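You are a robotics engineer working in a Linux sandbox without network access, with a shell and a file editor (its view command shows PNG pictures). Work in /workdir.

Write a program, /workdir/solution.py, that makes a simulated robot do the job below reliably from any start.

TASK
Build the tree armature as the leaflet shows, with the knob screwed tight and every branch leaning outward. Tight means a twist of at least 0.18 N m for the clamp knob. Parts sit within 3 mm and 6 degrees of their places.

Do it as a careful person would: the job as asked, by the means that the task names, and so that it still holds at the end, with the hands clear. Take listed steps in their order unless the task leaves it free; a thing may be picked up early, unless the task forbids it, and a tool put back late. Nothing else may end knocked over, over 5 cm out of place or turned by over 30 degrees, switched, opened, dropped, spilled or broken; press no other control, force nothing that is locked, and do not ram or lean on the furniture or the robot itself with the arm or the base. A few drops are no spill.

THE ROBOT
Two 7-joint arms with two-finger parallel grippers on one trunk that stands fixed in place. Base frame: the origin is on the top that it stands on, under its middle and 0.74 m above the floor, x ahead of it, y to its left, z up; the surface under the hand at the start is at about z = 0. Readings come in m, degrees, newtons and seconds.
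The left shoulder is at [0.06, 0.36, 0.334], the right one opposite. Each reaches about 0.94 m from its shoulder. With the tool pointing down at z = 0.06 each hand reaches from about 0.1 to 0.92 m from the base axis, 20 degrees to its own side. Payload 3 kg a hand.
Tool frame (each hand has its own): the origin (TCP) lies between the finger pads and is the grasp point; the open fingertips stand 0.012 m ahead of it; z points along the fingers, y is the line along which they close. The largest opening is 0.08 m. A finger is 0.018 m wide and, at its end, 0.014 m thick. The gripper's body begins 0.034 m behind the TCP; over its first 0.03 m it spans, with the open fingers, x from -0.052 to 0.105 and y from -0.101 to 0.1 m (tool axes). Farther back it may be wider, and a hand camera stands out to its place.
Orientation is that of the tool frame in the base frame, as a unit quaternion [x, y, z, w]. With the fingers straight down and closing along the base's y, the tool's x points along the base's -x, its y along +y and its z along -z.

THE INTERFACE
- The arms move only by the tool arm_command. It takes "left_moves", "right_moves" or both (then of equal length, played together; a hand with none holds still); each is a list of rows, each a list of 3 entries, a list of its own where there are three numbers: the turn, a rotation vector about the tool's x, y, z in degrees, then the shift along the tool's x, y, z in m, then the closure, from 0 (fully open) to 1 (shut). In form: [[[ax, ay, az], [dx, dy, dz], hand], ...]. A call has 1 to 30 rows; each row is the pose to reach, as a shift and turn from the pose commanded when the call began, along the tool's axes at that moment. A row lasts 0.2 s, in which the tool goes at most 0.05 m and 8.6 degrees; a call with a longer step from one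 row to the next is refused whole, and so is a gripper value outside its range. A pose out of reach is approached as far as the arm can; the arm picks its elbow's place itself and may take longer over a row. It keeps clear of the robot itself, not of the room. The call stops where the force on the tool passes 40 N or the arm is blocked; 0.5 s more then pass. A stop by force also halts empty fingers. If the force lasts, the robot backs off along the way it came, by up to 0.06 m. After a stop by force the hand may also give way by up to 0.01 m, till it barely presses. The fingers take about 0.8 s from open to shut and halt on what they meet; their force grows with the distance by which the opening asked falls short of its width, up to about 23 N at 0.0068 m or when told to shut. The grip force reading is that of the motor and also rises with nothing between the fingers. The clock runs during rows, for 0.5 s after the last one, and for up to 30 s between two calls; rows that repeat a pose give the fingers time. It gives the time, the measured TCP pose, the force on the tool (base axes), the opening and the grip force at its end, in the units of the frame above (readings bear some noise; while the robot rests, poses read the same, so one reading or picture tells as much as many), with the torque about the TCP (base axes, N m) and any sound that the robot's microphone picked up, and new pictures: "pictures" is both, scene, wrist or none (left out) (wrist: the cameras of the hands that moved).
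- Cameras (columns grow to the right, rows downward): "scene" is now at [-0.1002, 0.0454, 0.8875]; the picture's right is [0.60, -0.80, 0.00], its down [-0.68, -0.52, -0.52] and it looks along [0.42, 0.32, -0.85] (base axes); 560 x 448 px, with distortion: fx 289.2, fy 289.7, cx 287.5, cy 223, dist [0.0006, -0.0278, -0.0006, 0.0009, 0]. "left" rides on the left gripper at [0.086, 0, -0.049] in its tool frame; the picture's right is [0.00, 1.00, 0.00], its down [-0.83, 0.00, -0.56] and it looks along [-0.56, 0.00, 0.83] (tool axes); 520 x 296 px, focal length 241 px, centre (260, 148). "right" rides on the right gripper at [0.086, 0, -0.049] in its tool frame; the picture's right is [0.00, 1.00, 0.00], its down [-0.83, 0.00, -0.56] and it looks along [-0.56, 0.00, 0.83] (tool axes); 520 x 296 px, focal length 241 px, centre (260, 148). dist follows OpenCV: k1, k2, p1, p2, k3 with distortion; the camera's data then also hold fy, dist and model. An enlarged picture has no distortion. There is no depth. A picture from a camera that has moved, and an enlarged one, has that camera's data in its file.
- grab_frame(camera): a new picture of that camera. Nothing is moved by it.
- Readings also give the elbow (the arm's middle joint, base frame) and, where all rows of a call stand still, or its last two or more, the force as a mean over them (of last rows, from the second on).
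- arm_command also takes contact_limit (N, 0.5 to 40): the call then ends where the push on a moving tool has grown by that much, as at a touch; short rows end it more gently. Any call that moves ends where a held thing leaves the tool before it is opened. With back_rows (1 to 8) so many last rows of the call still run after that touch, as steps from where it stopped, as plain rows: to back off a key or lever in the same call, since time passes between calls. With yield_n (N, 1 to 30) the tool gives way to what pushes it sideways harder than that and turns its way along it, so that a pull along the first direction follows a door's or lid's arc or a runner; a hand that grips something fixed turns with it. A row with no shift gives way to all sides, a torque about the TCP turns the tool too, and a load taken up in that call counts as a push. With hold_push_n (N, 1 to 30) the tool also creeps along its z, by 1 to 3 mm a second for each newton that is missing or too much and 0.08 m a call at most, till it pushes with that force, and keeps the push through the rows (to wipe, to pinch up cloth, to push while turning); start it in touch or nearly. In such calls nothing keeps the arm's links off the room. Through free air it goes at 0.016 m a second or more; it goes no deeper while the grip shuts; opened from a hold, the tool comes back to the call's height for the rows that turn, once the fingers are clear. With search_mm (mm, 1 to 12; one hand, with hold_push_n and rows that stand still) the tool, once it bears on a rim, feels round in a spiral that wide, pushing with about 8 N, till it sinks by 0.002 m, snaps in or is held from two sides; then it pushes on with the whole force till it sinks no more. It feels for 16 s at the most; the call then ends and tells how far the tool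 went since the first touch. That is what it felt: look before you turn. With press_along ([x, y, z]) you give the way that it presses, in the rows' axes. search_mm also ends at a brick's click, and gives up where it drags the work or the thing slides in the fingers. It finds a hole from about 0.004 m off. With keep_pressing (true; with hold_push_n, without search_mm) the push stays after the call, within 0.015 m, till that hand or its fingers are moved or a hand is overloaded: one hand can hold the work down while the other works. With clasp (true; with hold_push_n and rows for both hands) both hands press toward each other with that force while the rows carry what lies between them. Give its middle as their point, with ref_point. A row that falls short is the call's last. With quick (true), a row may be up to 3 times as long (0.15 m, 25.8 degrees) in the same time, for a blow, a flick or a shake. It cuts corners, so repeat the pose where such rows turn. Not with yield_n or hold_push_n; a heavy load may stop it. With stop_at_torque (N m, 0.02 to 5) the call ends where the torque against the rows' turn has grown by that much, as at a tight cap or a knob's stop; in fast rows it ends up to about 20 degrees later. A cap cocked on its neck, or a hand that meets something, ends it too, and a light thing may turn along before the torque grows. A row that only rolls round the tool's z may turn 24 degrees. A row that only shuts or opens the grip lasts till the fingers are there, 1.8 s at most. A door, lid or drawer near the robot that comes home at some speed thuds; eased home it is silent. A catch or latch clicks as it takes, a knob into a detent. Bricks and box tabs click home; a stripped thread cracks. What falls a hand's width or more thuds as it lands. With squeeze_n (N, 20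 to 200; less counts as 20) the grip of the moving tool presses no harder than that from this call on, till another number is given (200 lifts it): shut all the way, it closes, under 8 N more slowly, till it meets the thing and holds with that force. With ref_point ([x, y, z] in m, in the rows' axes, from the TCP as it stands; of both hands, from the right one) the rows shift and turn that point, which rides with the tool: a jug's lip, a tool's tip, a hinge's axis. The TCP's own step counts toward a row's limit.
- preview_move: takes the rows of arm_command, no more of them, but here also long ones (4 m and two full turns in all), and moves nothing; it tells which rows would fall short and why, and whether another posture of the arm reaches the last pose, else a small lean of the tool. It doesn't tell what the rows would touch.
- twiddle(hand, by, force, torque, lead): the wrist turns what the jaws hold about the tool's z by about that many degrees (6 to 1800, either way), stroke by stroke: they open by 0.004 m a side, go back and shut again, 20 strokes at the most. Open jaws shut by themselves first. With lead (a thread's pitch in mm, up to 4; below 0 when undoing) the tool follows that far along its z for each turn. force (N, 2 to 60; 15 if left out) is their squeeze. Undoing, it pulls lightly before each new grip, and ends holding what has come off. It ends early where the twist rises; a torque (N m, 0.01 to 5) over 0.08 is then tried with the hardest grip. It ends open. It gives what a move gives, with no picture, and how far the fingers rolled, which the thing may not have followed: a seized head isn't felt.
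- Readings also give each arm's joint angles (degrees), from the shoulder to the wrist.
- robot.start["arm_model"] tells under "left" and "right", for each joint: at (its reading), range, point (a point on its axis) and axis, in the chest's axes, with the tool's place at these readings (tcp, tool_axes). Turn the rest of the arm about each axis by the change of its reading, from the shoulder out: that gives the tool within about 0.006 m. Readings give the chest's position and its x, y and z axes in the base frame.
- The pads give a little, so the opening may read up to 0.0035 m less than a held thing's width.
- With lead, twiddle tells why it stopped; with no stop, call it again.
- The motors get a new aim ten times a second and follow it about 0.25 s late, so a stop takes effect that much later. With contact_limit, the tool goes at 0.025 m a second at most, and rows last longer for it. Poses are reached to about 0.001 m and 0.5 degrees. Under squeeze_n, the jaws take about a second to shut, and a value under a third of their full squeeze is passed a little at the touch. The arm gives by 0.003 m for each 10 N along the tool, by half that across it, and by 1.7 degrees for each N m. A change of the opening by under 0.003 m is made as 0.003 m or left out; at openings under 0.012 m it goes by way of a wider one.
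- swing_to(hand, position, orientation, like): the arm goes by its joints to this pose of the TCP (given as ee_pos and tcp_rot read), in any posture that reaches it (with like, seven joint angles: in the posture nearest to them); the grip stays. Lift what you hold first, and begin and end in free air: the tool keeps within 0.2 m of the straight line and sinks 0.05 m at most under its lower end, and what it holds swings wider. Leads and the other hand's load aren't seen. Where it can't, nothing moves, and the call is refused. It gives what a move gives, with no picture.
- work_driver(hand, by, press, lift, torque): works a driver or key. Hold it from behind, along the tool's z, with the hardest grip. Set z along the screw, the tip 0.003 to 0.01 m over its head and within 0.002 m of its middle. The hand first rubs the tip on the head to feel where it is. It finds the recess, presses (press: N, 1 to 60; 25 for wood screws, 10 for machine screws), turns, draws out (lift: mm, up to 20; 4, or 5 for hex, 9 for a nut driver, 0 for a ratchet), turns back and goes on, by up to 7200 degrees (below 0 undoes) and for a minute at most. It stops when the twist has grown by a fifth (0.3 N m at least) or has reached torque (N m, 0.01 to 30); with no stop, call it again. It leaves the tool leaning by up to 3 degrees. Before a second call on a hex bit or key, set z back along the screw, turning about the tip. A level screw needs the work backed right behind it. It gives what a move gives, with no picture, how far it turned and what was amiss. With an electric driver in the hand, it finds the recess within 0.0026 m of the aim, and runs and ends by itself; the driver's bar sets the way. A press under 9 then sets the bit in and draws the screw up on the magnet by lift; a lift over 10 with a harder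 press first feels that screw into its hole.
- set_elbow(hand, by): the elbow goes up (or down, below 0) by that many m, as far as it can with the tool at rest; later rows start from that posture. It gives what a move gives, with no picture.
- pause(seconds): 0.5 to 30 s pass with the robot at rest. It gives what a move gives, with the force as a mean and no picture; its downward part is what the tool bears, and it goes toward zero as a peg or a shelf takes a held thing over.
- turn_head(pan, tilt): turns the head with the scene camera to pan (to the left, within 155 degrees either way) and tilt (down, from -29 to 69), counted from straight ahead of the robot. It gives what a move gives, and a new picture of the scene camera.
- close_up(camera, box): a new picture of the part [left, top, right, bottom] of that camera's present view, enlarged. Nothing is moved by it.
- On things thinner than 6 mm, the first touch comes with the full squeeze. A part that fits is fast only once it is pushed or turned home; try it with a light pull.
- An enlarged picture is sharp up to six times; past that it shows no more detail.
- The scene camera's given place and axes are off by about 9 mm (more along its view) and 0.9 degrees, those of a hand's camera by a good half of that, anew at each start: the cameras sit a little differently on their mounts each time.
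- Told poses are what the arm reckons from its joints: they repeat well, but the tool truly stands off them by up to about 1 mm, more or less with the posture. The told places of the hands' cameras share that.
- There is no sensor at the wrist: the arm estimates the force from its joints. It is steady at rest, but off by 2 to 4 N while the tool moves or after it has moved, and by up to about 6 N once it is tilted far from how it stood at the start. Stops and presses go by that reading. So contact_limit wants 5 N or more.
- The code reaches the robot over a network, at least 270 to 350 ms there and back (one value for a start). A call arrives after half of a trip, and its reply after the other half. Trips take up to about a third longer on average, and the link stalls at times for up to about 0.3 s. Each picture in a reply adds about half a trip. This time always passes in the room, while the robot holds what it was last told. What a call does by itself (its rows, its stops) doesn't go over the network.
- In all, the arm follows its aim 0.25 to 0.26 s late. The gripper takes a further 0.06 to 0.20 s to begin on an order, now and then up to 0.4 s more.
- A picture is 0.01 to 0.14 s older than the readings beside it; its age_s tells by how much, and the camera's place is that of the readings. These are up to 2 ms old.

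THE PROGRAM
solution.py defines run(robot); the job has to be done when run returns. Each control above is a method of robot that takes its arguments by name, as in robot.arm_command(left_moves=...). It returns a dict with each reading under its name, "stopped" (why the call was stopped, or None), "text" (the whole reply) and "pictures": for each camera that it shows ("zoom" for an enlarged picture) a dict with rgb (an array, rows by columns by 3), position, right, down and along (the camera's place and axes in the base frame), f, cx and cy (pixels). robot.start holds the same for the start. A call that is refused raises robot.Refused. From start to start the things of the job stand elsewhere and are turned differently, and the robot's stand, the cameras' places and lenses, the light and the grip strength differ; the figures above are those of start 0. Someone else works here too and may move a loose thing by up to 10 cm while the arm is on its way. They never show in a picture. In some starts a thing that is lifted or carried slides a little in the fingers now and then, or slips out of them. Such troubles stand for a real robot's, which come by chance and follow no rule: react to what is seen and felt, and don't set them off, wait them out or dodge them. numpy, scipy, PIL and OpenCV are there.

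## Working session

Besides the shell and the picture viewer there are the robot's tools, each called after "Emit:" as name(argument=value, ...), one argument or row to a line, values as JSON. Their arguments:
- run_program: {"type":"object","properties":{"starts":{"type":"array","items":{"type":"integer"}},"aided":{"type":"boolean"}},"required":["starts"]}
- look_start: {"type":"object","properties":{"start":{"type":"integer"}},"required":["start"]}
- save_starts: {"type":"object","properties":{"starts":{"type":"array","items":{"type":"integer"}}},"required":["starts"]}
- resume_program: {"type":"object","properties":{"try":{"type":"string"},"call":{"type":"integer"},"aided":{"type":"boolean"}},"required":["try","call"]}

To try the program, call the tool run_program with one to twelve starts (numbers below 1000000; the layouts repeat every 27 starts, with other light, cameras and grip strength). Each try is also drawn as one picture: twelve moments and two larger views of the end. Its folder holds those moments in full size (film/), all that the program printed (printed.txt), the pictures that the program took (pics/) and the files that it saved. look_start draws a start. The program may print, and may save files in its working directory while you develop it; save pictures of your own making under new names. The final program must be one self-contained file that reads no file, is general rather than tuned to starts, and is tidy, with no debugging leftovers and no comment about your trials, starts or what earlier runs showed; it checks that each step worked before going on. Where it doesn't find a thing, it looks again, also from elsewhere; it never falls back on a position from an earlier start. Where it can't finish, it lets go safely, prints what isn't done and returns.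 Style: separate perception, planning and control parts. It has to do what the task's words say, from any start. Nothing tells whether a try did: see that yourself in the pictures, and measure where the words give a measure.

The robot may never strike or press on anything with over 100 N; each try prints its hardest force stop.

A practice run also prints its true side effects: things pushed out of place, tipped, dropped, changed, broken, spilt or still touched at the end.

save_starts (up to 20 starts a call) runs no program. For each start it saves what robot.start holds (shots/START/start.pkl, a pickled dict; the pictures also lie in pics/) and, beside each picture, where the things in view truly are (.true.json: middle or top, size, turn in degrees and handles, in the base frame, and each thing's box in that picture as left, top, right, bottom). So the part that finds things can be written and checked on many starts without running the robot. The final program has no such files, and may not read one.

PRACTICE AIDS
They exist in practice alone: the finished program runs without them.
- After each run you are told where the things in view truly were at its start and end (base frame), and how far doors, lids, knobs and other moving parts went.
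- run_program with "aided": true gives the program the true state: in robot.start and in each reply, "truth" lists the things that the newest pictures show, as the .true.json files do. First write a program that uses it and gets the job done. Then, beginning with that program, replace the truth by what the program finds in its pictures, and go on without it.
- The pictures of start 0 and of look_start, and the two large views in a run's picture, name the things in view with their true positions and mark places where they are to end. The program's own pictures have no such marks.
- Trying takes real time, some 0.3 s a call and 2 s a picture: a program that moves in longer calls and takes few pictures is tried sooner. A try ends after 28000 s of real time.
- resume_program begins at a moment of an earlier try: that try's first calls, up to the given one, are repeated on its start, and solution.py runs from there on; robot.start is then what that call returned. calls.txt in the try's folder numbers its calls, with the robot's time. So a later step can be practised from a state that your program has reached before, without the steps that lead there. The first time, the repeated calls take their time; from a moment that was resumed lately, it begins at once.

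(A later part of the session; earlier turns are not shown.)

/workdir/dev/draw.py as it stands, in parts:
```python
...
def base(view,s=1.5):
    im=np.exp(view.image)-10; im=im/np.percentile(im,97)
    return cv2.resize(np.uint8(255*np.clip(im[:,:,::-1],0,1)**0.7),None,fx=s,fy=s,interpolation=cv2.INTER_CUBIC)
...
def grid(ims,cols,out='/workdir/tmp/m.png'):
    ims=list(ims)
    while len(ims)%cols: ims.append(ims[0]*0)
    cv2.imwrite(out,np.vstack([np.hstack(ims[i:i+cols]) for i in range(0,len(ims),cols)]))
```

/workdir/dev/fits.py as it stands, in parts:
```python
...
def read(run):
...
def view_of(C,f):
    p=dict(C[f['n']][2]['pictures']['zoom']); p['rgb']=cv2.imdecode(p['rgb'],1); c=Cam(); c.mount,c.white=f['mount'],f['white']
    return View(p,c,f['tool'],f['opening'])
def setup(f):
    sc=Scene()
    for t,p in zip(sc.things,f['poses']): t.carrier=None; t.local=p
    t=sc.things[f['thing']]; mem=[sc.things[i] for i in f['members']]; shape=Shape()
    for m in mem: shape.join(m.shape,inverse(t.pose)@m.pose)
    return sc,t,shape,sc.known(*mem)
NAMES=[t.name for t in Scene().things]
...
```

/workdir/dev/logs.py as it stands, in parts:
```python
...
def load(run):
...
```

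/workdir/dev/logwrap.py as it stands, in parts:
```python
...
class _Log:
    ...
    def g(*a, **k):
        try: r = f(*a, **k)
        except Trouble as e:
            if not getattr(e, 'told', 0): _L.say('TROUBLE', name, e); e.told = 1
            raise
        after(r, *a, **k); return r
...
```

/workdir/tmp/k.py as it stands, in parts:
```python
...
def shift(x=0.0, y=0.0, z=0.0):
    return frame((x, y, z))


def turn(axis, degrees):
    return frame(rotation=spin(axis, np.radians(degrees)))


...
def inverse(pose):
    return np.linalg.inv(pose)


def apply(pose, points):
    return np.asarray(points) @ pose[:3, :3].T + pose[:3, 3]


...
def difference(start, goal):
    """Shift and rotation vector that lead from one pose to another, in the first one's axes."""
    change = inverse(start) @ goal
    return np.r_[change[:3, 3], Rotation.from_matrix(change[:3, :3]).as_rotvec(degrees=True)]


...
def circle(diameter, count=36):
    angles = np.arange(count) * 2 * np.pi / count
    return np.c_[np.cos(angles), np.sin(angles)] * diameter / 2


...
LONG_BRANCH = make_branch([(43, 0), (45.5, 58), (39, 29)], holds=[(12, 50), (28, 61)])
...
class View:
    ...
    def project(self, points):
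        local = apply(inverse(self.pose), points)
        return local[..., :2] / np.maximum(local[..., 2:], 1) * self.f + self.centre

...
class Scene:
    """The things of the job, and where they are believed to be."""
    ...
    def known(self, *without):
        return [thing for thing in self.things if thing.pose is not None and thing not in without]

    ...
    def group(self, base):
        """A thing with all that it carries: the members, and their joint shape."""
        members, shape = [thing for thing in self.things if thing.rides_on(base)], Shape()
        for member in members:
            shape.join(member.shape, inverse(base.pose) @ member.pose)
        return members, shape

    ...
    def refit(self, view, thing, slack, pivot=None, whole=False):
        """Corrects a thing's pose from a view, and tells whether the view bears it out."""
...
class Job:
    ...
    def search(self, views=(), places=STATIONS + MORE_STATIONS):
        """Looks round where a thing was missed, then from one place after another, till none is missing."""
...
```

```bash
cd /workdir/dev; cat > tmp2.py <<'E'
from fits import *
import pickle
if not os.path.exists('/workdir/tmp/held.pkl'):
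    keep=[]
    for run in sorted(glob.glob('/workdir/runs/018_*')):
        C,F=read(os.path.basename(run))
        for f in F:
            if f['n']>0 and f['held'] and 'branch' not in NAMES[f['thing']]: keep.append((run[-8:],f,C[f['n']][2]['pictures']['zoom']))
    pickle.dump(keep,open('/workdir/tmp/held.pkl','wb'))
keep=pickle.load(open('/workdir/tmp/held.pkl','rb'))
R={}
rng=np.random.default_rng(0)
for run,f,p in keep:
    v=view_of({f['n']:(0,0,{'pictures':{'zoom':p}})},f)
    for si,slack in enumerate(([1.5,0.8,2,0.7,2.5,2],[0.5,0.8,3,0.7,0.8,2],[0.8,0.8,3,0.7,1.2,2])):
        for slide,rot in ((0,0),(6,0),(5,4)):
            sc,t,shape,others=setup(f); true=f['result']; t.carrier=type('H',(),{'pose':np.eye(4)})()
            t.pose=f['tool']@shift(z=-slide)@turn(Y,rot*rng.choice([-1,1]))@inverse(f['tool'])@(true if slide else t.pose)
            ok=sc.refit(v,t,np.array(slack),f['tool']); d=difference(true,t.pose); R.setdefault((t.name.split()[-1],slide,rot,si),[]).append((np.hypot(*d[:2]),abs(d[2]),np.hypot(*d[3:5]),ok))
for key in sorted(R):
    E=np.array(R[key]); print(key,len(E),'mean',E.mean(0)[:3],'max',E.max(0)[:3],'bad',(E[:,0]>1.3).sum(),'fail',(E[:,3]==0).sum())
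E
python tmp2.py
```

```text
('hub', 0, 0, 0) 17 mean [0. 0. 0.] max [0. 0. 0.] bad 0 fail 0
('hub', 0, 0, 1) 17 mean [0.  0.2 0.3] max [0.1 0.9 1.3] bad 0 fail 0
('hub', 0, 0, 2) 17 mean [0.1 0.2 0.3] max [0.2 0.9 1.3] bad 0 fail 0
('hub', 5, 4, 0) 17 mean [0.3 1.  1.9] max [0.9 2.  5.2] bad 0 fail 0
('hub', 5, 4, 1) 17 mean [0.9 1.2 3.2] max [1.2 1.8 3.9] bad 0 fail 0
('hub', 5, 4, 2) 17 mean [0.7 1.  2.9] max [1.2 1.8 3.7] bad 0 fail 0
('hub', 6, 0, 0) 17 mean [0.3 1.4 2. ] max [0.6 3.4 4.5] bad 0 fail 0
('hub', 6, 0, 1) 17 mean [0.1 0.6 0.7] max [0.2 1.1 1.2] bad 0 fail 0
('hub', 6, 0, 2) 17 mean [0.1 0.7 0.9] max [0.3 1.1 1.5] bad 0 fail 0
('knob', 0, 0, 0) 7 mean [0.  0.  0.1] max [0.3 0.2 0.8] bad 0 fail 0
('knob', 0, 0, 1) 7 mean [0.3 0.2 1. ] max [0.6 0.5 1.8] bad 0 fail 0
('knob', 0, 0, 2) 7 mean [0.3 0.2 0.8] max [0.6 0.4 1.7] bad 0 fail 0
('knob', 5, 4, 0) 7 mean [0.9 1.1 2.1] max [1.5 2.5 4.1] bad 2 fail 0
('knob', 5, 4, 1) 7 mean [1.2 0.4 3.7] max [1.6 1.  4. ] bad 4 fail 0
('knob', 5, 4, 2) 7 mean [1.5 0.5 3.8] max [2.9 1.1 4.8] bad 4 fail 0
('knob', 6, 0, 0) 7 mean [1.4 1.7 1.3] max [3.  2.5 5.6] bad 2 fail 0
('knob', 6, 0, 1) 7 mean [0.2 0.1 0.3] max [0.4 0.5 1. ] bad 0 fail 0
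('knob', 6, 0, 2) 7 mean [0.2 0.3 0.4] max [0.4 0.9 1.3] bad 0 fail 0
('post', 0, 0, 0) 12 mean [0. 0. 0.] max [0. 0. 0.] bad 0 fail 0
('post', 0, 0, 1) 12 mean [0.7 0.5 0.5] max [1.8 1.3 1.2] bad 3 fail 0
('post', 0, 0, 2) 12 mean [0.5 0.6 0.3] max [1.5 1.7 1.1] bad 1 fail 0
('post', 5, 4, 0) 12 mean [1.8 2.8 1.1] max [3.  4.6 1.9] bad 6 fail 0
('post', 5, 4, 1) 12 mean [3.2 3.  1.8] max [8.3 7.3 3.9] bad 10 fail 0
('post', 5, 4, 2) 12 mean [3.2 1.9 1.7] max [8.1 5.7 3.9] bad 8 fail 0
('post', 6, 0, 0) 12 mean [1.9 3.9 1.1] max [3.4 6.1 1.9] bad 9 fail 0
('post', 6, 0, 1) 12 mean [0.6 1.5 0.3] max [1.1 3.  0.6] bad 0 fail 0
('post', 6, 0, 2) 12 mean [1.1 2.2 0.7] max [2.1 4.5 1. ] bad 3 fail 0
('ring', 0, 0, 0) 33 mean [0. 0. 0.] max [0. 0. 0.] bad 0 fail 0
('ring', 0, 0, 1) 33 mean [0.1 0.1 0.1] max [0.6 0.4 1.2] bad 0 fail 0
('ring', 0, 0, 2) 33 mean [0.  0.  0.1] max [0.5 0.1 0.6] bad 0 fail 0
('ring', 5, 4, 0) 33 mean [0.3 0.5 1.6] max [1.2 1.8 5.8] bad 0 fail 0
('ring', 5, 4, 1) 33 mean [0.8 0.4 2.5] max [1.4 1.3 4.7] bad 4 fail 0
('ring', 5, 4, 2) 33 mean [0.7 0.4 2.1] max [1.4 1.3 4.4] bad 1 fail 0
('ring', 6, 0, 0) 33 mean [0.3 0.4 0.5] max [1.  1.3 1.8] bad 0 fail 0
('ring', 6, 0, 1) 33 mean [0.1 0.1 0.1] max [0.7 0.5 0.6] bad 0 fail 0
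('ring', 6, 0, 2) 33 mean [0.1 0.1 0.1] max [1.1 0.9 1. ] bad 0 fail 0
('spacer', 0, 0, 0) 6 mean [0. 0. 0.] max [0. 0. 0.] bad 0 fail 0
('spacer', 0, 0, 1) 6 mean [0.  0.2 0.1] max [0.1 0.3 0.2] bad 0 fail 0
('spacer', 0, 0, 2) 6 mean [0.  0.1 0.1] max [0.  0.1 0.1] bad 0 fail 0
('spacer', 5, 4, 0) 6 mean [0.1 0.3 0.2] max [0.2 0.6 0.4] bad 0 fail 0
('spacer', 5, 4, 1) 6 mean [1.6 0.7 3.8] max [2.  1.7 4.1] bad 5 fail 0
('spacer', 5, 4, 2) 6 mean [1.3 0.4 3.2] max [1.8 0.9 4.4] bad 3 fail 0
('spacer', 6, 0, 0) 6 mean [0.2 0.4 0.4] max [0.3 0.7 1. ] bad 0 fail 0
('spacer', 6, 0, 1) 6 mean [0.  0.1 0. ] max [0.1 0.2 0.1] bad 0 fail 0
('spacer', 6, 0, 2) 6 mean [0.  0.1 0.1] max [0.1 0.2 0.1] bad 0 fail 0
```

```bash
cd /workdir; grep -H "fit held" runs/01[78]_*/trace.txt | python -c "
import sys,re
for l in sys.stdin:
    m=re.search(r'\[([^\]]*)\]',l); v=[float(x) for x in m.group(1).split()]
    if (abs(v[2])>1.8 or abs(v[4])>2.5) and 'start38' not in l: print(l[5:].replace('/trace.txt','')[:110].rstrip())
"; grep -h "fit held" runs/01[78]_*/trace.txt | wc -l
```

```text
017_start7:170 306s   fit held small ring 0.96/141 [ 0.2  0.4  4.1  0.1 -0.6 -1.8] at [414.  206.1 223.8]
017_start8:243 433s   fit held two-way hub 0.93/158 [ 0.3  0.3  2.1 -0.1 -2.7  0. ] at [404.3 246.8 225.1]
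018_start2:419 949s   fit held long branch 0.76/44 [ 2.6 -1.   2.3  0.5 -7.4 -2.2] at [365.4 172.1 147.6]
018_start39:356 798s   fit held long branch 1.00/41 [ 3.4 -0.1 -2.7  0.1 -1.4 -0.1] at [446.  235.  150.3]
018_start6:389 850s   fit held long branch 0.90/52 [ 0.4 -0.   3.  -0.2 -2.4 -0. ] at [383.4 122.7 147.8]
018_start8:180 329s   fit held medium ring 0.87/142 [ 0.1  0.   3.5  0.2 -0.1 -3.4] at [405.3 246.6 224.4]
018_start8:203 371s   fit held small ring 0.86/142 [-0.3  0.1  2.8  0.3 -1.8 -2.1] at [404.4 246.8 225.4]
018_start8:398 876s   fit held long branch 0.92/42 [ 2.3  0.1  3.2 -0.   3.6 -0.1] at [454.2 251.5 141.7]
018_start8:430 911s   fit held long branch 0.96/48 [-0.2  0.   0.4  0.1 -2.6 -0.1] at [443.4 250.9 147.1]
018_start8:471 973s   fit held long branch 0.98/42 [ 1.2  0.1  1.9  0.  -1.9 -0.1] at [361.7 241.5 146.2]
190
```

```bash
cd /workdir; sed -n 195,243p runs/018_start8/trace.txt | grep "feel" | cut -c1-130; grep -h -B2 "INSERT.*False" runs/018_start{36,38,39,2,4}/trace.txt | grep -v "glide" | cut -c1-130 | head -30; echo; awk '/INJECTED/{f=1} f' runs/018_start0/trace.txt | cut -c1-190 | head -40
```

```text
400 882s   feel err [ 2.7  0.1 -4.2 -0.2  0.1 -0.2] at [473.6 255.4 168.2] F [1.4 0.1 0.4] w 8.9 stopped in row 7 (left hand): the
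408 890s   feel err [  4.3  -0.3 -21.8  -0.    0.   -0.1] at [470.2 255.4 185.4] F [-0.2 -0.3  0.2] w 8.9 stopped in row 3 (left h
416 899s   feel err [ 2.4  0.5 -5.   0.1  0.1  0.1] at [473.1 253.6 168.5] F [1.7 0.  0.2] w 8.9 stopped in row 7 (left hand): the
424 908s   feel err [  4.9   0.5 -20.3   0.    0.2   0.1] at [468.9 253.  183.4] F [1.4 0.5 0.5] w 8.9 stopped in row 3 (left hand
432 916s   feel err [  6.   -0.2 -20.3  -0.1  -0.1  -0.1] at [470.7 255.1 184.1] F [1.4 1.3 2.3] w 8.9 stopped in row 3 (left hand
440 925s   feel err [  5.5   0.1 -19.8   0.    0.4  -0.2] at [471.  252.4 183.4] F [ 2.5 -0.3  2.1] w 8.9 stopped in row 4 (left h
448 934s   feel err [ 2.2 -0.4 -3.8 -0.2 -0.4  0. ] at [474.8 254.4 166.5] F [1.2 0.7 1.9] w 8.9 stopped in row 6 (left hand): the
81 145s   fit held post 0.95/92 [ 1.  -0.1  0.6 -0.  -1.3  0.1] at [413.5 255.2  75. ] 
83 150s   feel err [  0.3  -0.1 -18.9  -0.2  -0.2   0.3] at [413.5 255.1 168.6] F [-0.2  1.6  0.6] w 16.1 stopped in row 4 (left h
84 151s INSERT post False ((0, 0),) tilt 1 [-0.7  0.5 49.8  0.2  0.2 -0.3]
--
99 195s   fit held post 0.90/91 [ 0.4 -0.1  1.1 -0.  -0.6  0.2] at [375.  145.5  74.1] 
101 199s   feel err [  4.2   0.  -15.9   0.   -0.1  -0. ] at [372.8 144.9 168.1] F [ 0.1  0.  -0.7] w 16.1 stopped in row 4 (left 
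102 201s INSERT post False ((0, 0),) tilt 15 [-0.2  0.1 50.4  0.1 -0.   0. ]
--
158 299s   feel err [  0.7   0.6 -27.9   0.3   0.1  -0.2] at [373.  145.9 179.3] F [0.1 2.1 0.4] w 47.1 stopped in row 7 (right ha
159 300s INSERT medium ring False ((0, 0),) tilt 0 [ 0.   0.1 92.9  0.1  0.3  0.2]
--
392 884s   feel err [  1.   -0.3 -13.2   0.1   0.   -0.3] at [419.6 149.9 162.8] F [3.6 1.6 1.5] w 8.8 stopped in row 6 (right han
393 886s INSERT long branch False ((0, 0),) tilt 4 [-0.4 -0.1 45.2  0.2  0.1  0.2]
--
400 893s   feel err [ -3.2  -0.3 -19.2  -0.2   0.1   0.2] at [414.9 149.  170.4] F [2.1 2.5 3.4] w 8.8 stopped in row 3 (right han
401 895s INSERT long branch False ((0, 0),) tilt 7 [-1.9 -0.8 46.9 -0.2 -0.1 -0.2]
--
406 896s   fit held long branch 0.90/42 [ 3.7  0.2 -0.2 -0.2 -7.8 -1.1] at [413.8 149.1 146.1] 
408 902s   feel err [  0.   -0.8 -24.9  -0.   -0.3  -0.1] at [412.2 149.1 175.4] F [2.3 0.9 0.8] w 8.8 stopped in row 3 (right han
409 903s INSERT long branch False ((1.2, 0),) tilt 1 [-0.   0.4 47.6  0.1  0.3  0.1]
--
416 910s   feel err [  0.8  -0.8 -26.5   0.1   0.5   0.3] at [417.2 149.9 174.7] F [2.4 1.6 1.9] w 8.8 stopped in row 3 (right han
417 912s INSERT long branch False ((-1.2, 0),) tilt 2 [-2.  -0.1 46.4  0.  -0.5 -0.4]
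--
358 804s   feel err [ 2.  -0.  -4.8  0.   0.3 -0.1] at [454.2 233.3 150.9] F [-0.8 -0.7  2.5] w 9.5 stopped in row 6 (left hand): 
359 805s INSERT long branch False ((0, 0),) tilt 2 [ 1.4  0.1 46.9  0.  -0.3  0.1]
--
366 811s   feel err [  0.6   0.3 -21.5   0.2   0.2  -0.2] at [451.8 233.9 166.6] F [-0.4  0.1  3.8] w 9.5 stopped in row 3 (left h
367 813s INSERT long branch False ((0, 0),) tilt 1 [-0.1  0.1 46.3  0.2 -0.2  0.2]
--

334 798s INJECTED DROP ('long branch', 'high') [407.4 740.5 356. ]
335 800s SOUND heard: thud
337 802s TROUBLE order the long branch has slipped out of the left hand
340 807s   elbow [ -2.3  -9.1 -44.4 122.8 -10.2  62.5  59.5]
344 814s FIND [] missing ['long branch']
346 818s   elbow [-98.9   7.7  49.6 113.7   9.1  66.   69.2]
350 824s RECOVER long branch 2 [340.5 717.8  26.5] lean 99 ['0.72/292 [340. 718.  27.]', '0.62/240 [371. 731.  23.]', '0.48/263 [335. 750.   5.]', '0.48/286 [408. 772.   3.]'] 3s
350 824s FIND [] missing []
356 839s   fit  long branch 0.76/111 [ -1.1  -9.7   4.2 -11.7   3.5  -1.8] at [394.9 733.5  22.7] 
358 848s   feel err [-0.1 -0.1  0.   0.2  0.2  0.2] at [300.9 703.1  37.9] F [ 1.1  0.5 -0.1] w 18.0 
358 848s REACH long branch left tilt 3 yaw 17 cost 2.8 [ 25.3  56.9 -67.4 141.8  79.8  51.7  92.1]
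359 850s TROUBLE grasp the grip missed the long branch
362 854s   preview left hand would fall short: row 4 (row 4: joint 2, 7 at its end (1 is at the shoulder); short by 0.015 m and 3.0 degrees; another posture of the arm reaches the last pose)
362 854s NOWAY left 2.7612279239734616 [301.  703.1  37.9]
363 854s   preview left hand would fall short: row 4 (row 4: joint 7 at its end (1 is at the shoulder); short by 0.192 m and 34.0 degrees; another posture of the arm reaches the last pose)
363 854s NOWAY left 1.7834681109028978 [333.8 722.   37.6]
364 854s   preview left hand would fall short: row 4 (row 4: joint 2, 7 at its end (1 is at the shoulder); short by 0.023 m and 5.0 degrees; another posture of the arm reaches the last pose)
364 854s NOWAY left 2.398028676845465 [301.1 703.1  39.8]
368 861s   fit  long branch 0.81/105 [-0.8 -3.6 -1.2 -1.5 -0.  -0.2] at [396.1 733.9  19. ] 
370 868s   feel err [-0.1 -0.1  0.7 -0.   0.2 -0.3] at [303.  703.7  38.5] F [ 0.5 -0.5 -0.4] w 18.0 
370 868s REACH long branch left tilt 26 yaw 17 cost 2.5 [ 20.7  48.6 -65.8 149.5 116.8  52.7  58.2]
371 870s TROUBLE grasp the grip missed the long branch
373 874s   glide err [-0.5 -0.2  0.7 -0.   0.   0. ]
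377 878s   fit  long branch 0.77/104 [-0.1 -0.9 -0.  -0.3  0.1 -1.3] at [396.1 734.1  18.1] 
379 885s   feel err [-0.  -0.1  0.  -0.   0.  -0.3] at [302.8 703.2  37.5] F [-0.1 -0.5 -1.4] w 18.0 
379 885s REACH long branch left tilt 26 yaw 17 cost 3.2 [ 20.9  48.5 -65.4 149.6 118.3  51.6  57.1]
380 886s TROUBLE grasp the grip missed the long branch
386 894s   fit  long branch 0.80/104 [-0.6 -0.3  0.2 -0.1  0.3 -1.8] at [396.1 734.6  17.9] 
388 900s   feel err [-0.2 -0.1  0.4 -0.1  0.1  0. ] at [302.7 703.1  35.4] F [ 2.   0.2 -2.6] w 18.0 
388 900s REACH long branch left tilt 27 yaw 16 cost 3.7 [ 21.3  48.9 -64.7 149.9 121.4  50.8  54.8]
389 902s TROUBLE grasp the grip missed the long branch
395 909s   fit  long branch 0.80/104 [-0.3  0.4 -0.1  0.3 -0.  -2. ] at [396.3 734.9  18.3] 
397 916s   feel err [-0.2  0.2 -0.2 -0.1 -0.2 -0.3] at [302.4 702.7  34.1] F [-0.7 -0.3 -0.6] w 18.0 
397 916s REACH long branch left tilt 28 yaw 15 cost 3.9 [ 21.5  49.  -64.2 150.3 124.4  50.5  52.4]
398 918s TROUBLE grasp the grip missed the long branch
404 926s   fit  long branch 0.86/104 [-0.5 -0.7  0.   0.6  0.2 -1.7] at [396.3 735.4  17.6] 
406 933s   feel err [-0.3  0.1 -0.   0.2  0.  -0.1] at [302.2 702.8  30.9] F [ 1.  -0.6 -0.8] w 18.0 
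406 933s REACH long branch left tilt 30 yaw 14 cost 4.2 [ 21.   49.1 -63.2 150.6 128.2  50.4  49.3]
407 934s TROUBLE grasp the grip missed the long branch
409 938s   glide err [-0.6  0.3  0.5 -0.1  0.1 -0. ]
```

```bash
cd /workdir/dev; python fits.py 018_start0:356/long:368/long:404/long; cat > tmp1.py <<'E'
from fits import *
C,F=read('018_start0')
for n in (350,356,358,359,360,370,371,380,407):
    r=C[n][2]; print(n,C[n][0],r.get('left_grip_width'),[(t['centre'],t['yaw'],t['tilt'],t['foot_top_z']) for t in r.get('truth') or [] if t['name']=='long branch' and t['tilt']>20])
for f in F:
    if f['n'] in (356,368,404) or f.get('recover')==350: print(f['n'],apply(f['result'],LONG_BRANCH.shape.middle),apply(f['result'],LONG_BRANCH.shape.corners)[:,2].min(),apply(f['result'],LONG_BRANCH.shape.corners)[:,2].max(),f['result'][2,:3]*57)
E
python tmp1.py
```

```text
350 close_up None [([0.34, 0.719, 0.017], -101.0, 90, [0.0, 0.034])]
356 close_up None [([0.34, 0.719, 0.017], -101.0, 90, [0.0, 0.034])]
358 arm_command 0.018 [([0.34, 0.719, 0.017], -101.0, 90, [0.0, 0.034])]
359 arm_command 0.0 [([0.34, 0.719, 0.017], -101.0, 90, [0.0, 0.034])]
360 arm_command 0.015 [([0.34, 0.719, 0.017], -101.0, 90, [0.0, 0.034])]
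370 arm_command 0.018 [([0.34, 0.719, 0.017], -101.0, 90, [0.0, 0.034])]
371 arm_command 0.0 [([0.34, 0.719, 0.017], -101.0, 90, [0.0, 0.034])]
380 arm_command 0.0 [([0.34, 0.719, 0.017], -101.0, 90, [0.0, 0.034])]
407 arm_command 0.0 [([0.34, 0.719, 0.017], -101.0, 90, [0.0, 0.034])]
-1 [340.5 717.8  26.5] 15.32636664371299 37.797471809497914 [ 3.8 56.1 -9.3]
356 [338.6 716.1  26.1] 18.065131562693466 33.931376884601 [ 2.2 56.9  2.5]
368 [339.9 716.6  23.6] 14.377101067480584 32.60118185404392 [ 1.9 56.8  4. ]
404 [340.  717.7  18.3] 12.709195344913113 25.10936537158357 [-4.8 56.7  3.5]
```

View /workdir/tmp/m.png

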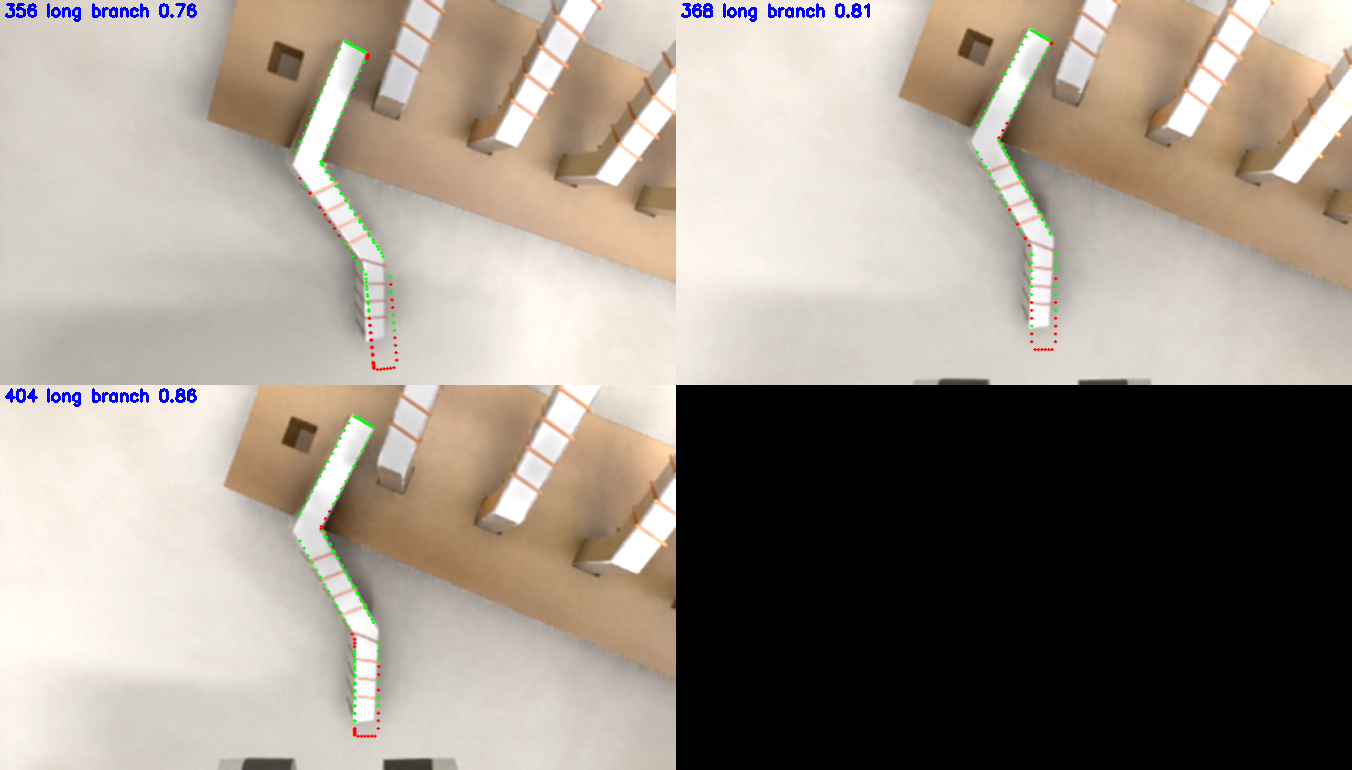

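```bash
cd /workdir/dev; cat > recset.py <<'E'
from fits import *
import pickle
def build(runs):
    for run in runs:
        name=os.path.basename(run); C,F=read(name); groups={}
        for f in F:
            if f['n']==-1: groups[f['views'][0][0],f['thing']]=f
        for (n0,ti),f in groups.items():
            nm=NAMES[ti]; pics={v[0]:C[v[0]][2]['pictures']['zoom'] for v in f['views']}
            close=[g for g in F if g['n']>f['recover'] and g['thing']==ti and not g['held']][:1]
            if close and close[0]['n']<f['recover']+16: g=close[0]; f['close']=(g['n'],g['mount'],g['white'],g['tool'],g['opening']); pics[g['n']]=C[g['n']][2]['pictures']['zoom']
            T=[t for v in f['views'] for t in C[v[0]][2].get('truth') or [] if all(w in t['name'] for w in nm.split())]
            T=list({str(t):t for t in T}.values())
            pickle.dump((f,pics,T),open(f'/workdir/tmp/rec/{name}_{n0}.pkl','wb'))
def load(name):
    f,pics,T=pickle.load(open(f'/workdir/tmp/rec/{name}.pkl','rb'))
    mk=lambda v:view_of({v[0]:(0,0,{'pictures':{'zoom':pics[v[0]]}})},dict(n=v[0],mount=v[1],white=v[2],tool=v[3],opening=v[4]))
    sc=Scene()
    for t,p in zip(sc.things,f['poses']): t.carrier=None; t.local=p
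    part=sc.things[f['thing']]; part.likely,part.missed_at=f['likely'],f['missed']
    key=lambda x:1000*np.array(x.get('centre',x.get('middle')))
    same=[t for t in sc.known() if t.kind is part.kind]
    T=[t for t in T if all(np.linalg.norm(key(t)-o.middle)>12 for o in same)]
    return sc,part,[mk(v) for v in f['views']],'close' in f and mk(f['close']),(key(T[-1]) if T else np.zeros(3)),T[-1] if T else {}
def names(pat='*'): return sorted(os.path.basename(p)[:-4] for p in glob.glob(f'/workdir/tmp/rec/{pat}.pkl'))
if __name__=='__main__':
    os.makedirs('/workdir/tmp/rec',exist_ok=True); build(sorted(glob.glob('/workdir/runs/'+sys.argv[1]+'_*')))
    for n in names(sys.argv[1]+'*'):
        sc,part,V,close,c,T=load(n); print(n,part.name,len(V),bool(close),c,T.get('tilt'),T.get('foot_top_z'),'from',part.missed_at[0][:3,3].round())
E
python recset.py 018; cat t_rec.py | head -30
```

```text
018_start0_144 medium ring 2 True [167. -12.   8.] 0 [0.0, 0.016] from [162.  82.   0.]
018_start0_344 long branch 2 True [340. 719.  17.] 90 [0.0, 0.034] from [392. 767. 306.]
018_start1_204 spacer 2 False [213. 493.  12.] 90 [0.0, 0.024] from [240. 425.  80.]
018_start2_138 post 2 True [452. 382.  82.] 0 [0.005, 0.158] from [451. 382. 305.]
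018_start2_395 long branch 2 True [325. 170. 147.] 6 [0.092, 0.201] from [361. 173. 148.]
018_start2_63 four-way hub 4 True [322. 140.  10.] 0 [0.0, 0.02] from [393.  95.   0.]
018_start36_188 four-way hub 2 True [383.  92.  10.] 0 [0.0, 0.02] from [387.  91.  80.]
018_start36_223 four-way hub 4 True [415. 255. 170.] 18 [0.143, 0.196] from [413. 254. 227.]
018_start36_288 spacer 2 False [287. 425.  12.] 90 [0.0, 0.024] from [337. 396.  79.]
018_start38_248 spacer 2 False [373. 145. 132.] 0 [0.117, 0.147] from [372. 145. 227.]
018_start38_274 two-way hub 2 True [372. 147. 169.] 13 [0.151, 0.186] from [373. 145. 305.]
018_start38_366 long branch 2 True [453. 152. 147.] 6 [0.092, 0.201] from [416. 150. 305.]
018_start39_133 post 2 False [402. 244. 102.] 0 [0.025, 0.178] from [402. 244.  74.]
018_start39_63 small ring 2 False [226. 192.   8.] 0 [0.0, 0.016] from [317. 169. 304.]
018_start3_225 spacer 2 True [377. 399.  15.] 0 [0.0, 0.03] from [377. 399. 305.]
018_start4_262 two-way hub 2 True [514. -66.  10.] 0 [0.0, 0.02] from [492. -48. 181.]
018_start4_310 knob 4 True [199. 298.  10.] 0 [0.0, 0.02] from [218. 384.   0.]
018_start4_441 long branch 2 True [453. 606.  58.] 3 [0.005, 0.111] from [421. 612.  85.]
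018_start5_131 post 2 False [329. 411.  11.] 93 [-0.007, 0.029] from [405. 262. 305.]
018_start7_144 post 18 False [481. 218.  54.] 89 [0.039, 0.07] from [413. 206.  75.]
018_start7_246 post 18 False [481. 218.  54.] 89 [0.039, 0.07] from [413. 206.  75.]
018_start7_344 post 18 False [481. 218.  54.] 89 [0.039, 0.07] from [413. 206.  75.]
018_start7_442 post 18 False [481. 218.  54.] 89 [0.039, 0.07] from [413. 206.  75.]
018_start7_540 post 18 False [481. 218.  54.] 89 [0.039, 0.07] from [413. 206.  75.]
018_start7_63 four-way hub 4 True [349. 128.  10.] 0 [0.0, 0.02] from [441.  96.   0.]
018_start7_638 post 18 False [481. 218.  54.] 89 [0.039, 0.07] from [413. 206.  75.]
018_start8_134 medium ring 2 True [270.  31.   8.] 0 [0.0, 0.016] from [188. -23.   0.]
from mosaic import *
import time
for run in sys.argv[1:]:
    C,F=read(run); V=all_views(C,45)[:7]; sc=Scene(); t0=time.time(); sc.calibrate(V)
    print(run,'missing',[t.name for t in sc.missing()],'holder',sc.holder.pose is not None and (sc.holder.pose[:2,3],round(heading(sc.holder.pose))),'%.0fs'%(time.time()-t0))
    out=[]
    for part in (sc.rings[2],sc.spacer,sc.knob,sc.upper_hub):
        p=part.pose; part.pose=shift(60,40)@p; part.lose(); t0=time.time(); sc.recover(V,part,0.5)
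        out.append('%s %s %.0fs'%(part.name,None if part.pose is None else (difference(p,part.pose)[:5].round(1),part.kind.settled(part.pose) is not None),time.time()-t0)); part.pose=p
    print('   ',*out,sep='\n    ')
```

```bash
cd /workdir/dev; cat > tmp1.py <<'E'
from recset import *
ims=[]
for n,vi in (('018_start7_144',(0,1,2,3)),('018_start5_131',(0,)),('018_start0_344',(0,))):
    sc,part,V,close,c,T=load(n)
    for i in vi:
        v=V[i]; im=draw.base(v,1.3); u=v.project(c)*1.3; cv2.circle(im,tuple(u.astype(int)),5,(0,0,255),1); ims.append(im)
draw.grid(ims,2)
E
python tmp1.py; grep -A12 "slipped" ../runs/018_start36/trace.txt | sed -n 1,60p | grep -v "glide\|elbow" | cut -c1-170; sed -n '/^22[3-9]/,/^260/p' ../runs/018_start36/trace.txt | grep -v "glide\|elbow" | cut -c1-170 | head -30
```

```text
181 328s TROUBLE order the four-way hub has slipped out of the left hand
188 339s FIND [] missing ['four-way hub']
193 348s RECOVER four-way hub 2 [382.9  91.8  10.5] lean 0 ['0.83/1019 [383.  92.  10.]', '0.83/1019 [383.  92.  10.]', '0.83/1019 [383.  92.  10.]', '0.62/1031 [390.  93
193 348s FIND [] missing []
203 368s   fit  four-way hub 0.88/506 [-0.5  0.6  0.1  0.  -0.  -0. ] at [382.1  91.5   0.1] 
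205 375s   feel err [0.4 0.4 0.2 0.  0.  0. ] at [381.9  91.   17.9] F [ 0.8 -1.9 -0.5] w 55.4 
205 375s REACH four-way hub right tilt 0 yaw -69 cost 0.0 [ 54.1  34.1   0.3 123.9  -0.3  22.1 -56.5]
206 377s   grip at [381.9  91.   18. ] F [ 0.7 -2.  -0.4] w 36.1 40.4
212 386s   fit  board 0.94/106 [-0.2 -0.9 -0.4 -0.  -0.   0. ] at [412.2 255.3  -0.4] 
213 386s   fit  post 0.88/248 [-0.1 -0.1  0.1  0.2  0.1  0.5] at [412.1 254.9  24.3] 
213 386s INJECTED DROP ('four-way hub', 'hover') [413.3 253.8 237.4]
216 392s TROUBLE order the four-way hub has slipped out of the right hand
223 401s FIND [] missing ['four-way hub']
228 410s RECOVER four-way hub 2 False ['0.67/931 [415. 256. 168.]', '0.53/996 [415. 256. 170.]', '0.47/973 [417. 255. 170.]', '0.43/854 [411. 255. 106.]'] 3s
228 410s FIND [] missing ['four-way hub']
233 425s RECOVER four-way hub 3 False ['0.65/1463 [415. 256. 169.]', '0.45/1411 [414. 256. 170.]', '0.42/1530 [417. 255. 169.]', '0.39/1339 [413. 256. 173.]'] 4s
233 425s FIND [] missing ['four-way hub']
238 438s RECOVER four-way hub 4 [414.5 255.4 169.1] lean 14 ['0.65/1927 [415. 255. 169.]', '0.44/2002 [416. 255. 169.]', '0.41/1904 [414. 257. 171.]', '0.40/1657 [411. 25
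238 438s FIND [] missing []
248 460s   fit  four-way hub 0.85/497 [-0.   0.4  0.6 -3.2  0.3  0.5] at [412.7 255.3 159.9] 
250 466s   feel err [ 0.2  0.1 -0.1  0.  -0.1  0.2] at [418.1 255.6 177.1] F [-1.4  0.7  1.7] w 53.9 
250 466s REACH four-way hub left tilt 17 yaw 45 cost 0.0 [  17.7   -6.    -3.3  149.     5.7   53.2 -125.6]
251 468s   grip at [418.1 255.7 177.1] F [-1.4  0.9  1.6] w 36.1 40.8
255 473s   fit  board 0.98/104 [-0.6 -0.4 -0.7 -0.  -0.   0. ] at [412.6 254.7  -0.7] 
--
277 513s TROUBLE order the spacer has slipped out of the right hand
288 532s FIND [] missing ['spacer']
294 544s RECOVER spacer 2 [286.2 425.3  10.4] lean 88 ['0.95/127 [286. 425.  10.]', '0.79/179 [292. 425.  23.]', '0.75/258 [288. 426.   9.]', '0.74/184 [407. 429.   9.]']
294 544s FIND [] missing []
297 554s   preview left hand would fall short: row 1, 2, 3, 4 (row 1: the arm would meet the robot's body; short by 0.08 m and 0.0 degrees; another posture of the arm rea
297 554s NOWAY left 8.425684929473867 [281.6 423.8  14.6]
300 558s   preview left hand would fall short: row 1, 2, 3, 4 (row 1: the arm would meet the robot's body; short by 0.08 m and 0.0 degrees; another posture of the arm rea
300 558s NOWAY left 18.425684929473867 [281.6 423.8  14.6]
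303 562s   preview left hand would fall short: row 1, 2, 3, 4 (row 1: the arm would meet the robot's body; short by 0.08 m and 0.0 degrees; another posture of the arm rea
303 562s NOWAY left 28.425684929473864 [281.6 423.8  14.6]
306 566s   preview left hand would fall short: row 1, 2, 3, 4 (row 1: the arm would meet the robot's body; short by 0.156 m and 0.0 degrees; another posture of the arm re
306 566s NOWAY left 29.64098645207123 [281.7 423.7  16.5]
223 401s FIND [] missing ['four-way hub']
228 410s RECOVER four-way hub 2 False ['0.67/931 [415. 256. 168.]', '0.53/996 [415. 256. 170.]', '0.47/973 [417. 255. 170.]', '0.43/854 [411. 255. 106.]'] 3s
228 410s FIND [] missing ['four-way hub']
233 425s RECOVER four-way hub 3 False ['0.65/1463 [415. 256. 169.]', '0.45/1411 [414. 256. 170.]', '0.42/1530 [417. 255. 169.]', '0.39/1339 [413. 256. 173.]'] 4s
233 425s FIND [] missing ['four-way hub']
238 438s RECOVER four-way hub 4 [414.5 255.4 169.1] lean 14 ['0.65/1927 [415. 255. 169.]', '0.44/2002 [416. 255. 169.]', '0.41/1904 [414. 257. 171.]', '0.40/1657 [411. 25
238 438s FIND [] missing []
248 460s   fit  four-way hub 0.85/497 [-0.   0.4  0.6 -3.2  0.3  0.5] at [412.7 255.3 159.9] 
250 466s   feel err [ 0.2  0.1 -0.1  0.  -0.1  0.2] at [418.1 255.6 177.1] F [-1.4  0.7  1.7] w 53.9 
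250 466s REACH four-way hub left tilt 17 yaw 45 cost 0.0 [  17.7   -6.    -3.3  149.     5.7   53.2 -125.6]
251 468s   grip at [418.1 255.7 177.1] F [-1.4  0.9  1.6] w 36.1 40.8
255 473s   fit  board 0.98/104 [-0.6 -0.4 -0.7 -0.  -0.   0. ] at [412.6 254.7  -0.7] 
256 473s   fit  post 0.87/237 [-0.5  0.1 -0.   0.2 -0.7  0.5] at [412.7 254.5  24.1] 
257 473s   fit held four-way hub 0.88/312 [ 0.1  0.1 -0.3 -0.1 -0.7 -0. ] at [413.2 253.4 227.9] 
259 479s   feel err [-0.4 -0.3  0.1  0.2 -0.  -0.2] at [412.4 255.3 150.7] F [-0.1 -0.4  1.5] w 36.1 
259 479s INSERT four-way hub True ((0, 0),) tilt 0 [ 0.  -0.5 -0.1 -0.2  0.1  0.2]
262 483s   fit  board 0.95/83 [ 1.   0.3 -0.5 -0.   0.   0.1] at [412.3 255.7  -0.5] 
263 483s   fit  post 0.91/603 [ 0.8  0.2  0.3 -0.3  0.1 -1.8] at [412.5 254.7  24.5] 
263 483s   fit  four-way hub 0.92/469 [-0.   0.1  0.3  0.1  0.2 -0.1] at [413.  255.1  96.8] 
263 483s MOUNTED four-way hub wall 923
273 502s   fit  spacer 0.98/119 [ 0.1  0.1 -0.4  0.   0.  -1.4] at [336.9 396.3  -0.4] 
275 509s   feel err [-0.4  0.   0.2 -0.1  0.2 -0.1] at [336.8 396.   25.2] F [-2.  -0.5 -0.3] w 42.0 
275 509s REACH spacer right tilt 15 yaw 63 cost 1.0 [  60.1   66.8   14.8   64.5  -23.9   36.1 -161.5]
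276 511s   grip at [336.8 396.   25.4] F [-2.  -0.7 -0.2] w 24.0 40.9
277 513s STOPPED arm_command stopped in row 4 (right hand): the held thing left the tool; the commanded pose is now the measured one
277 513s TROUBLE order the spacer has slipped out of the right hand
288 532s FIND [] missing ['spacer']
294 544s RECOVER spacer 2 [286.2 425.3  10.4] lean 88 ['0.95/127 [286. 425.  10.]', '0.79/179 [292. 425.  23.]', '0.75/258 [288. 426.   9.]', '0.74/184 [407. 429.   9.]']
294 544s FIND [] missing []
297 554s   preview left hand would fall short: row 1, 2, 3, 4 (row 1: the arm would meet the robot's body; short by 0.08 m and 0.0 degrees; another posture of the arm rea
```

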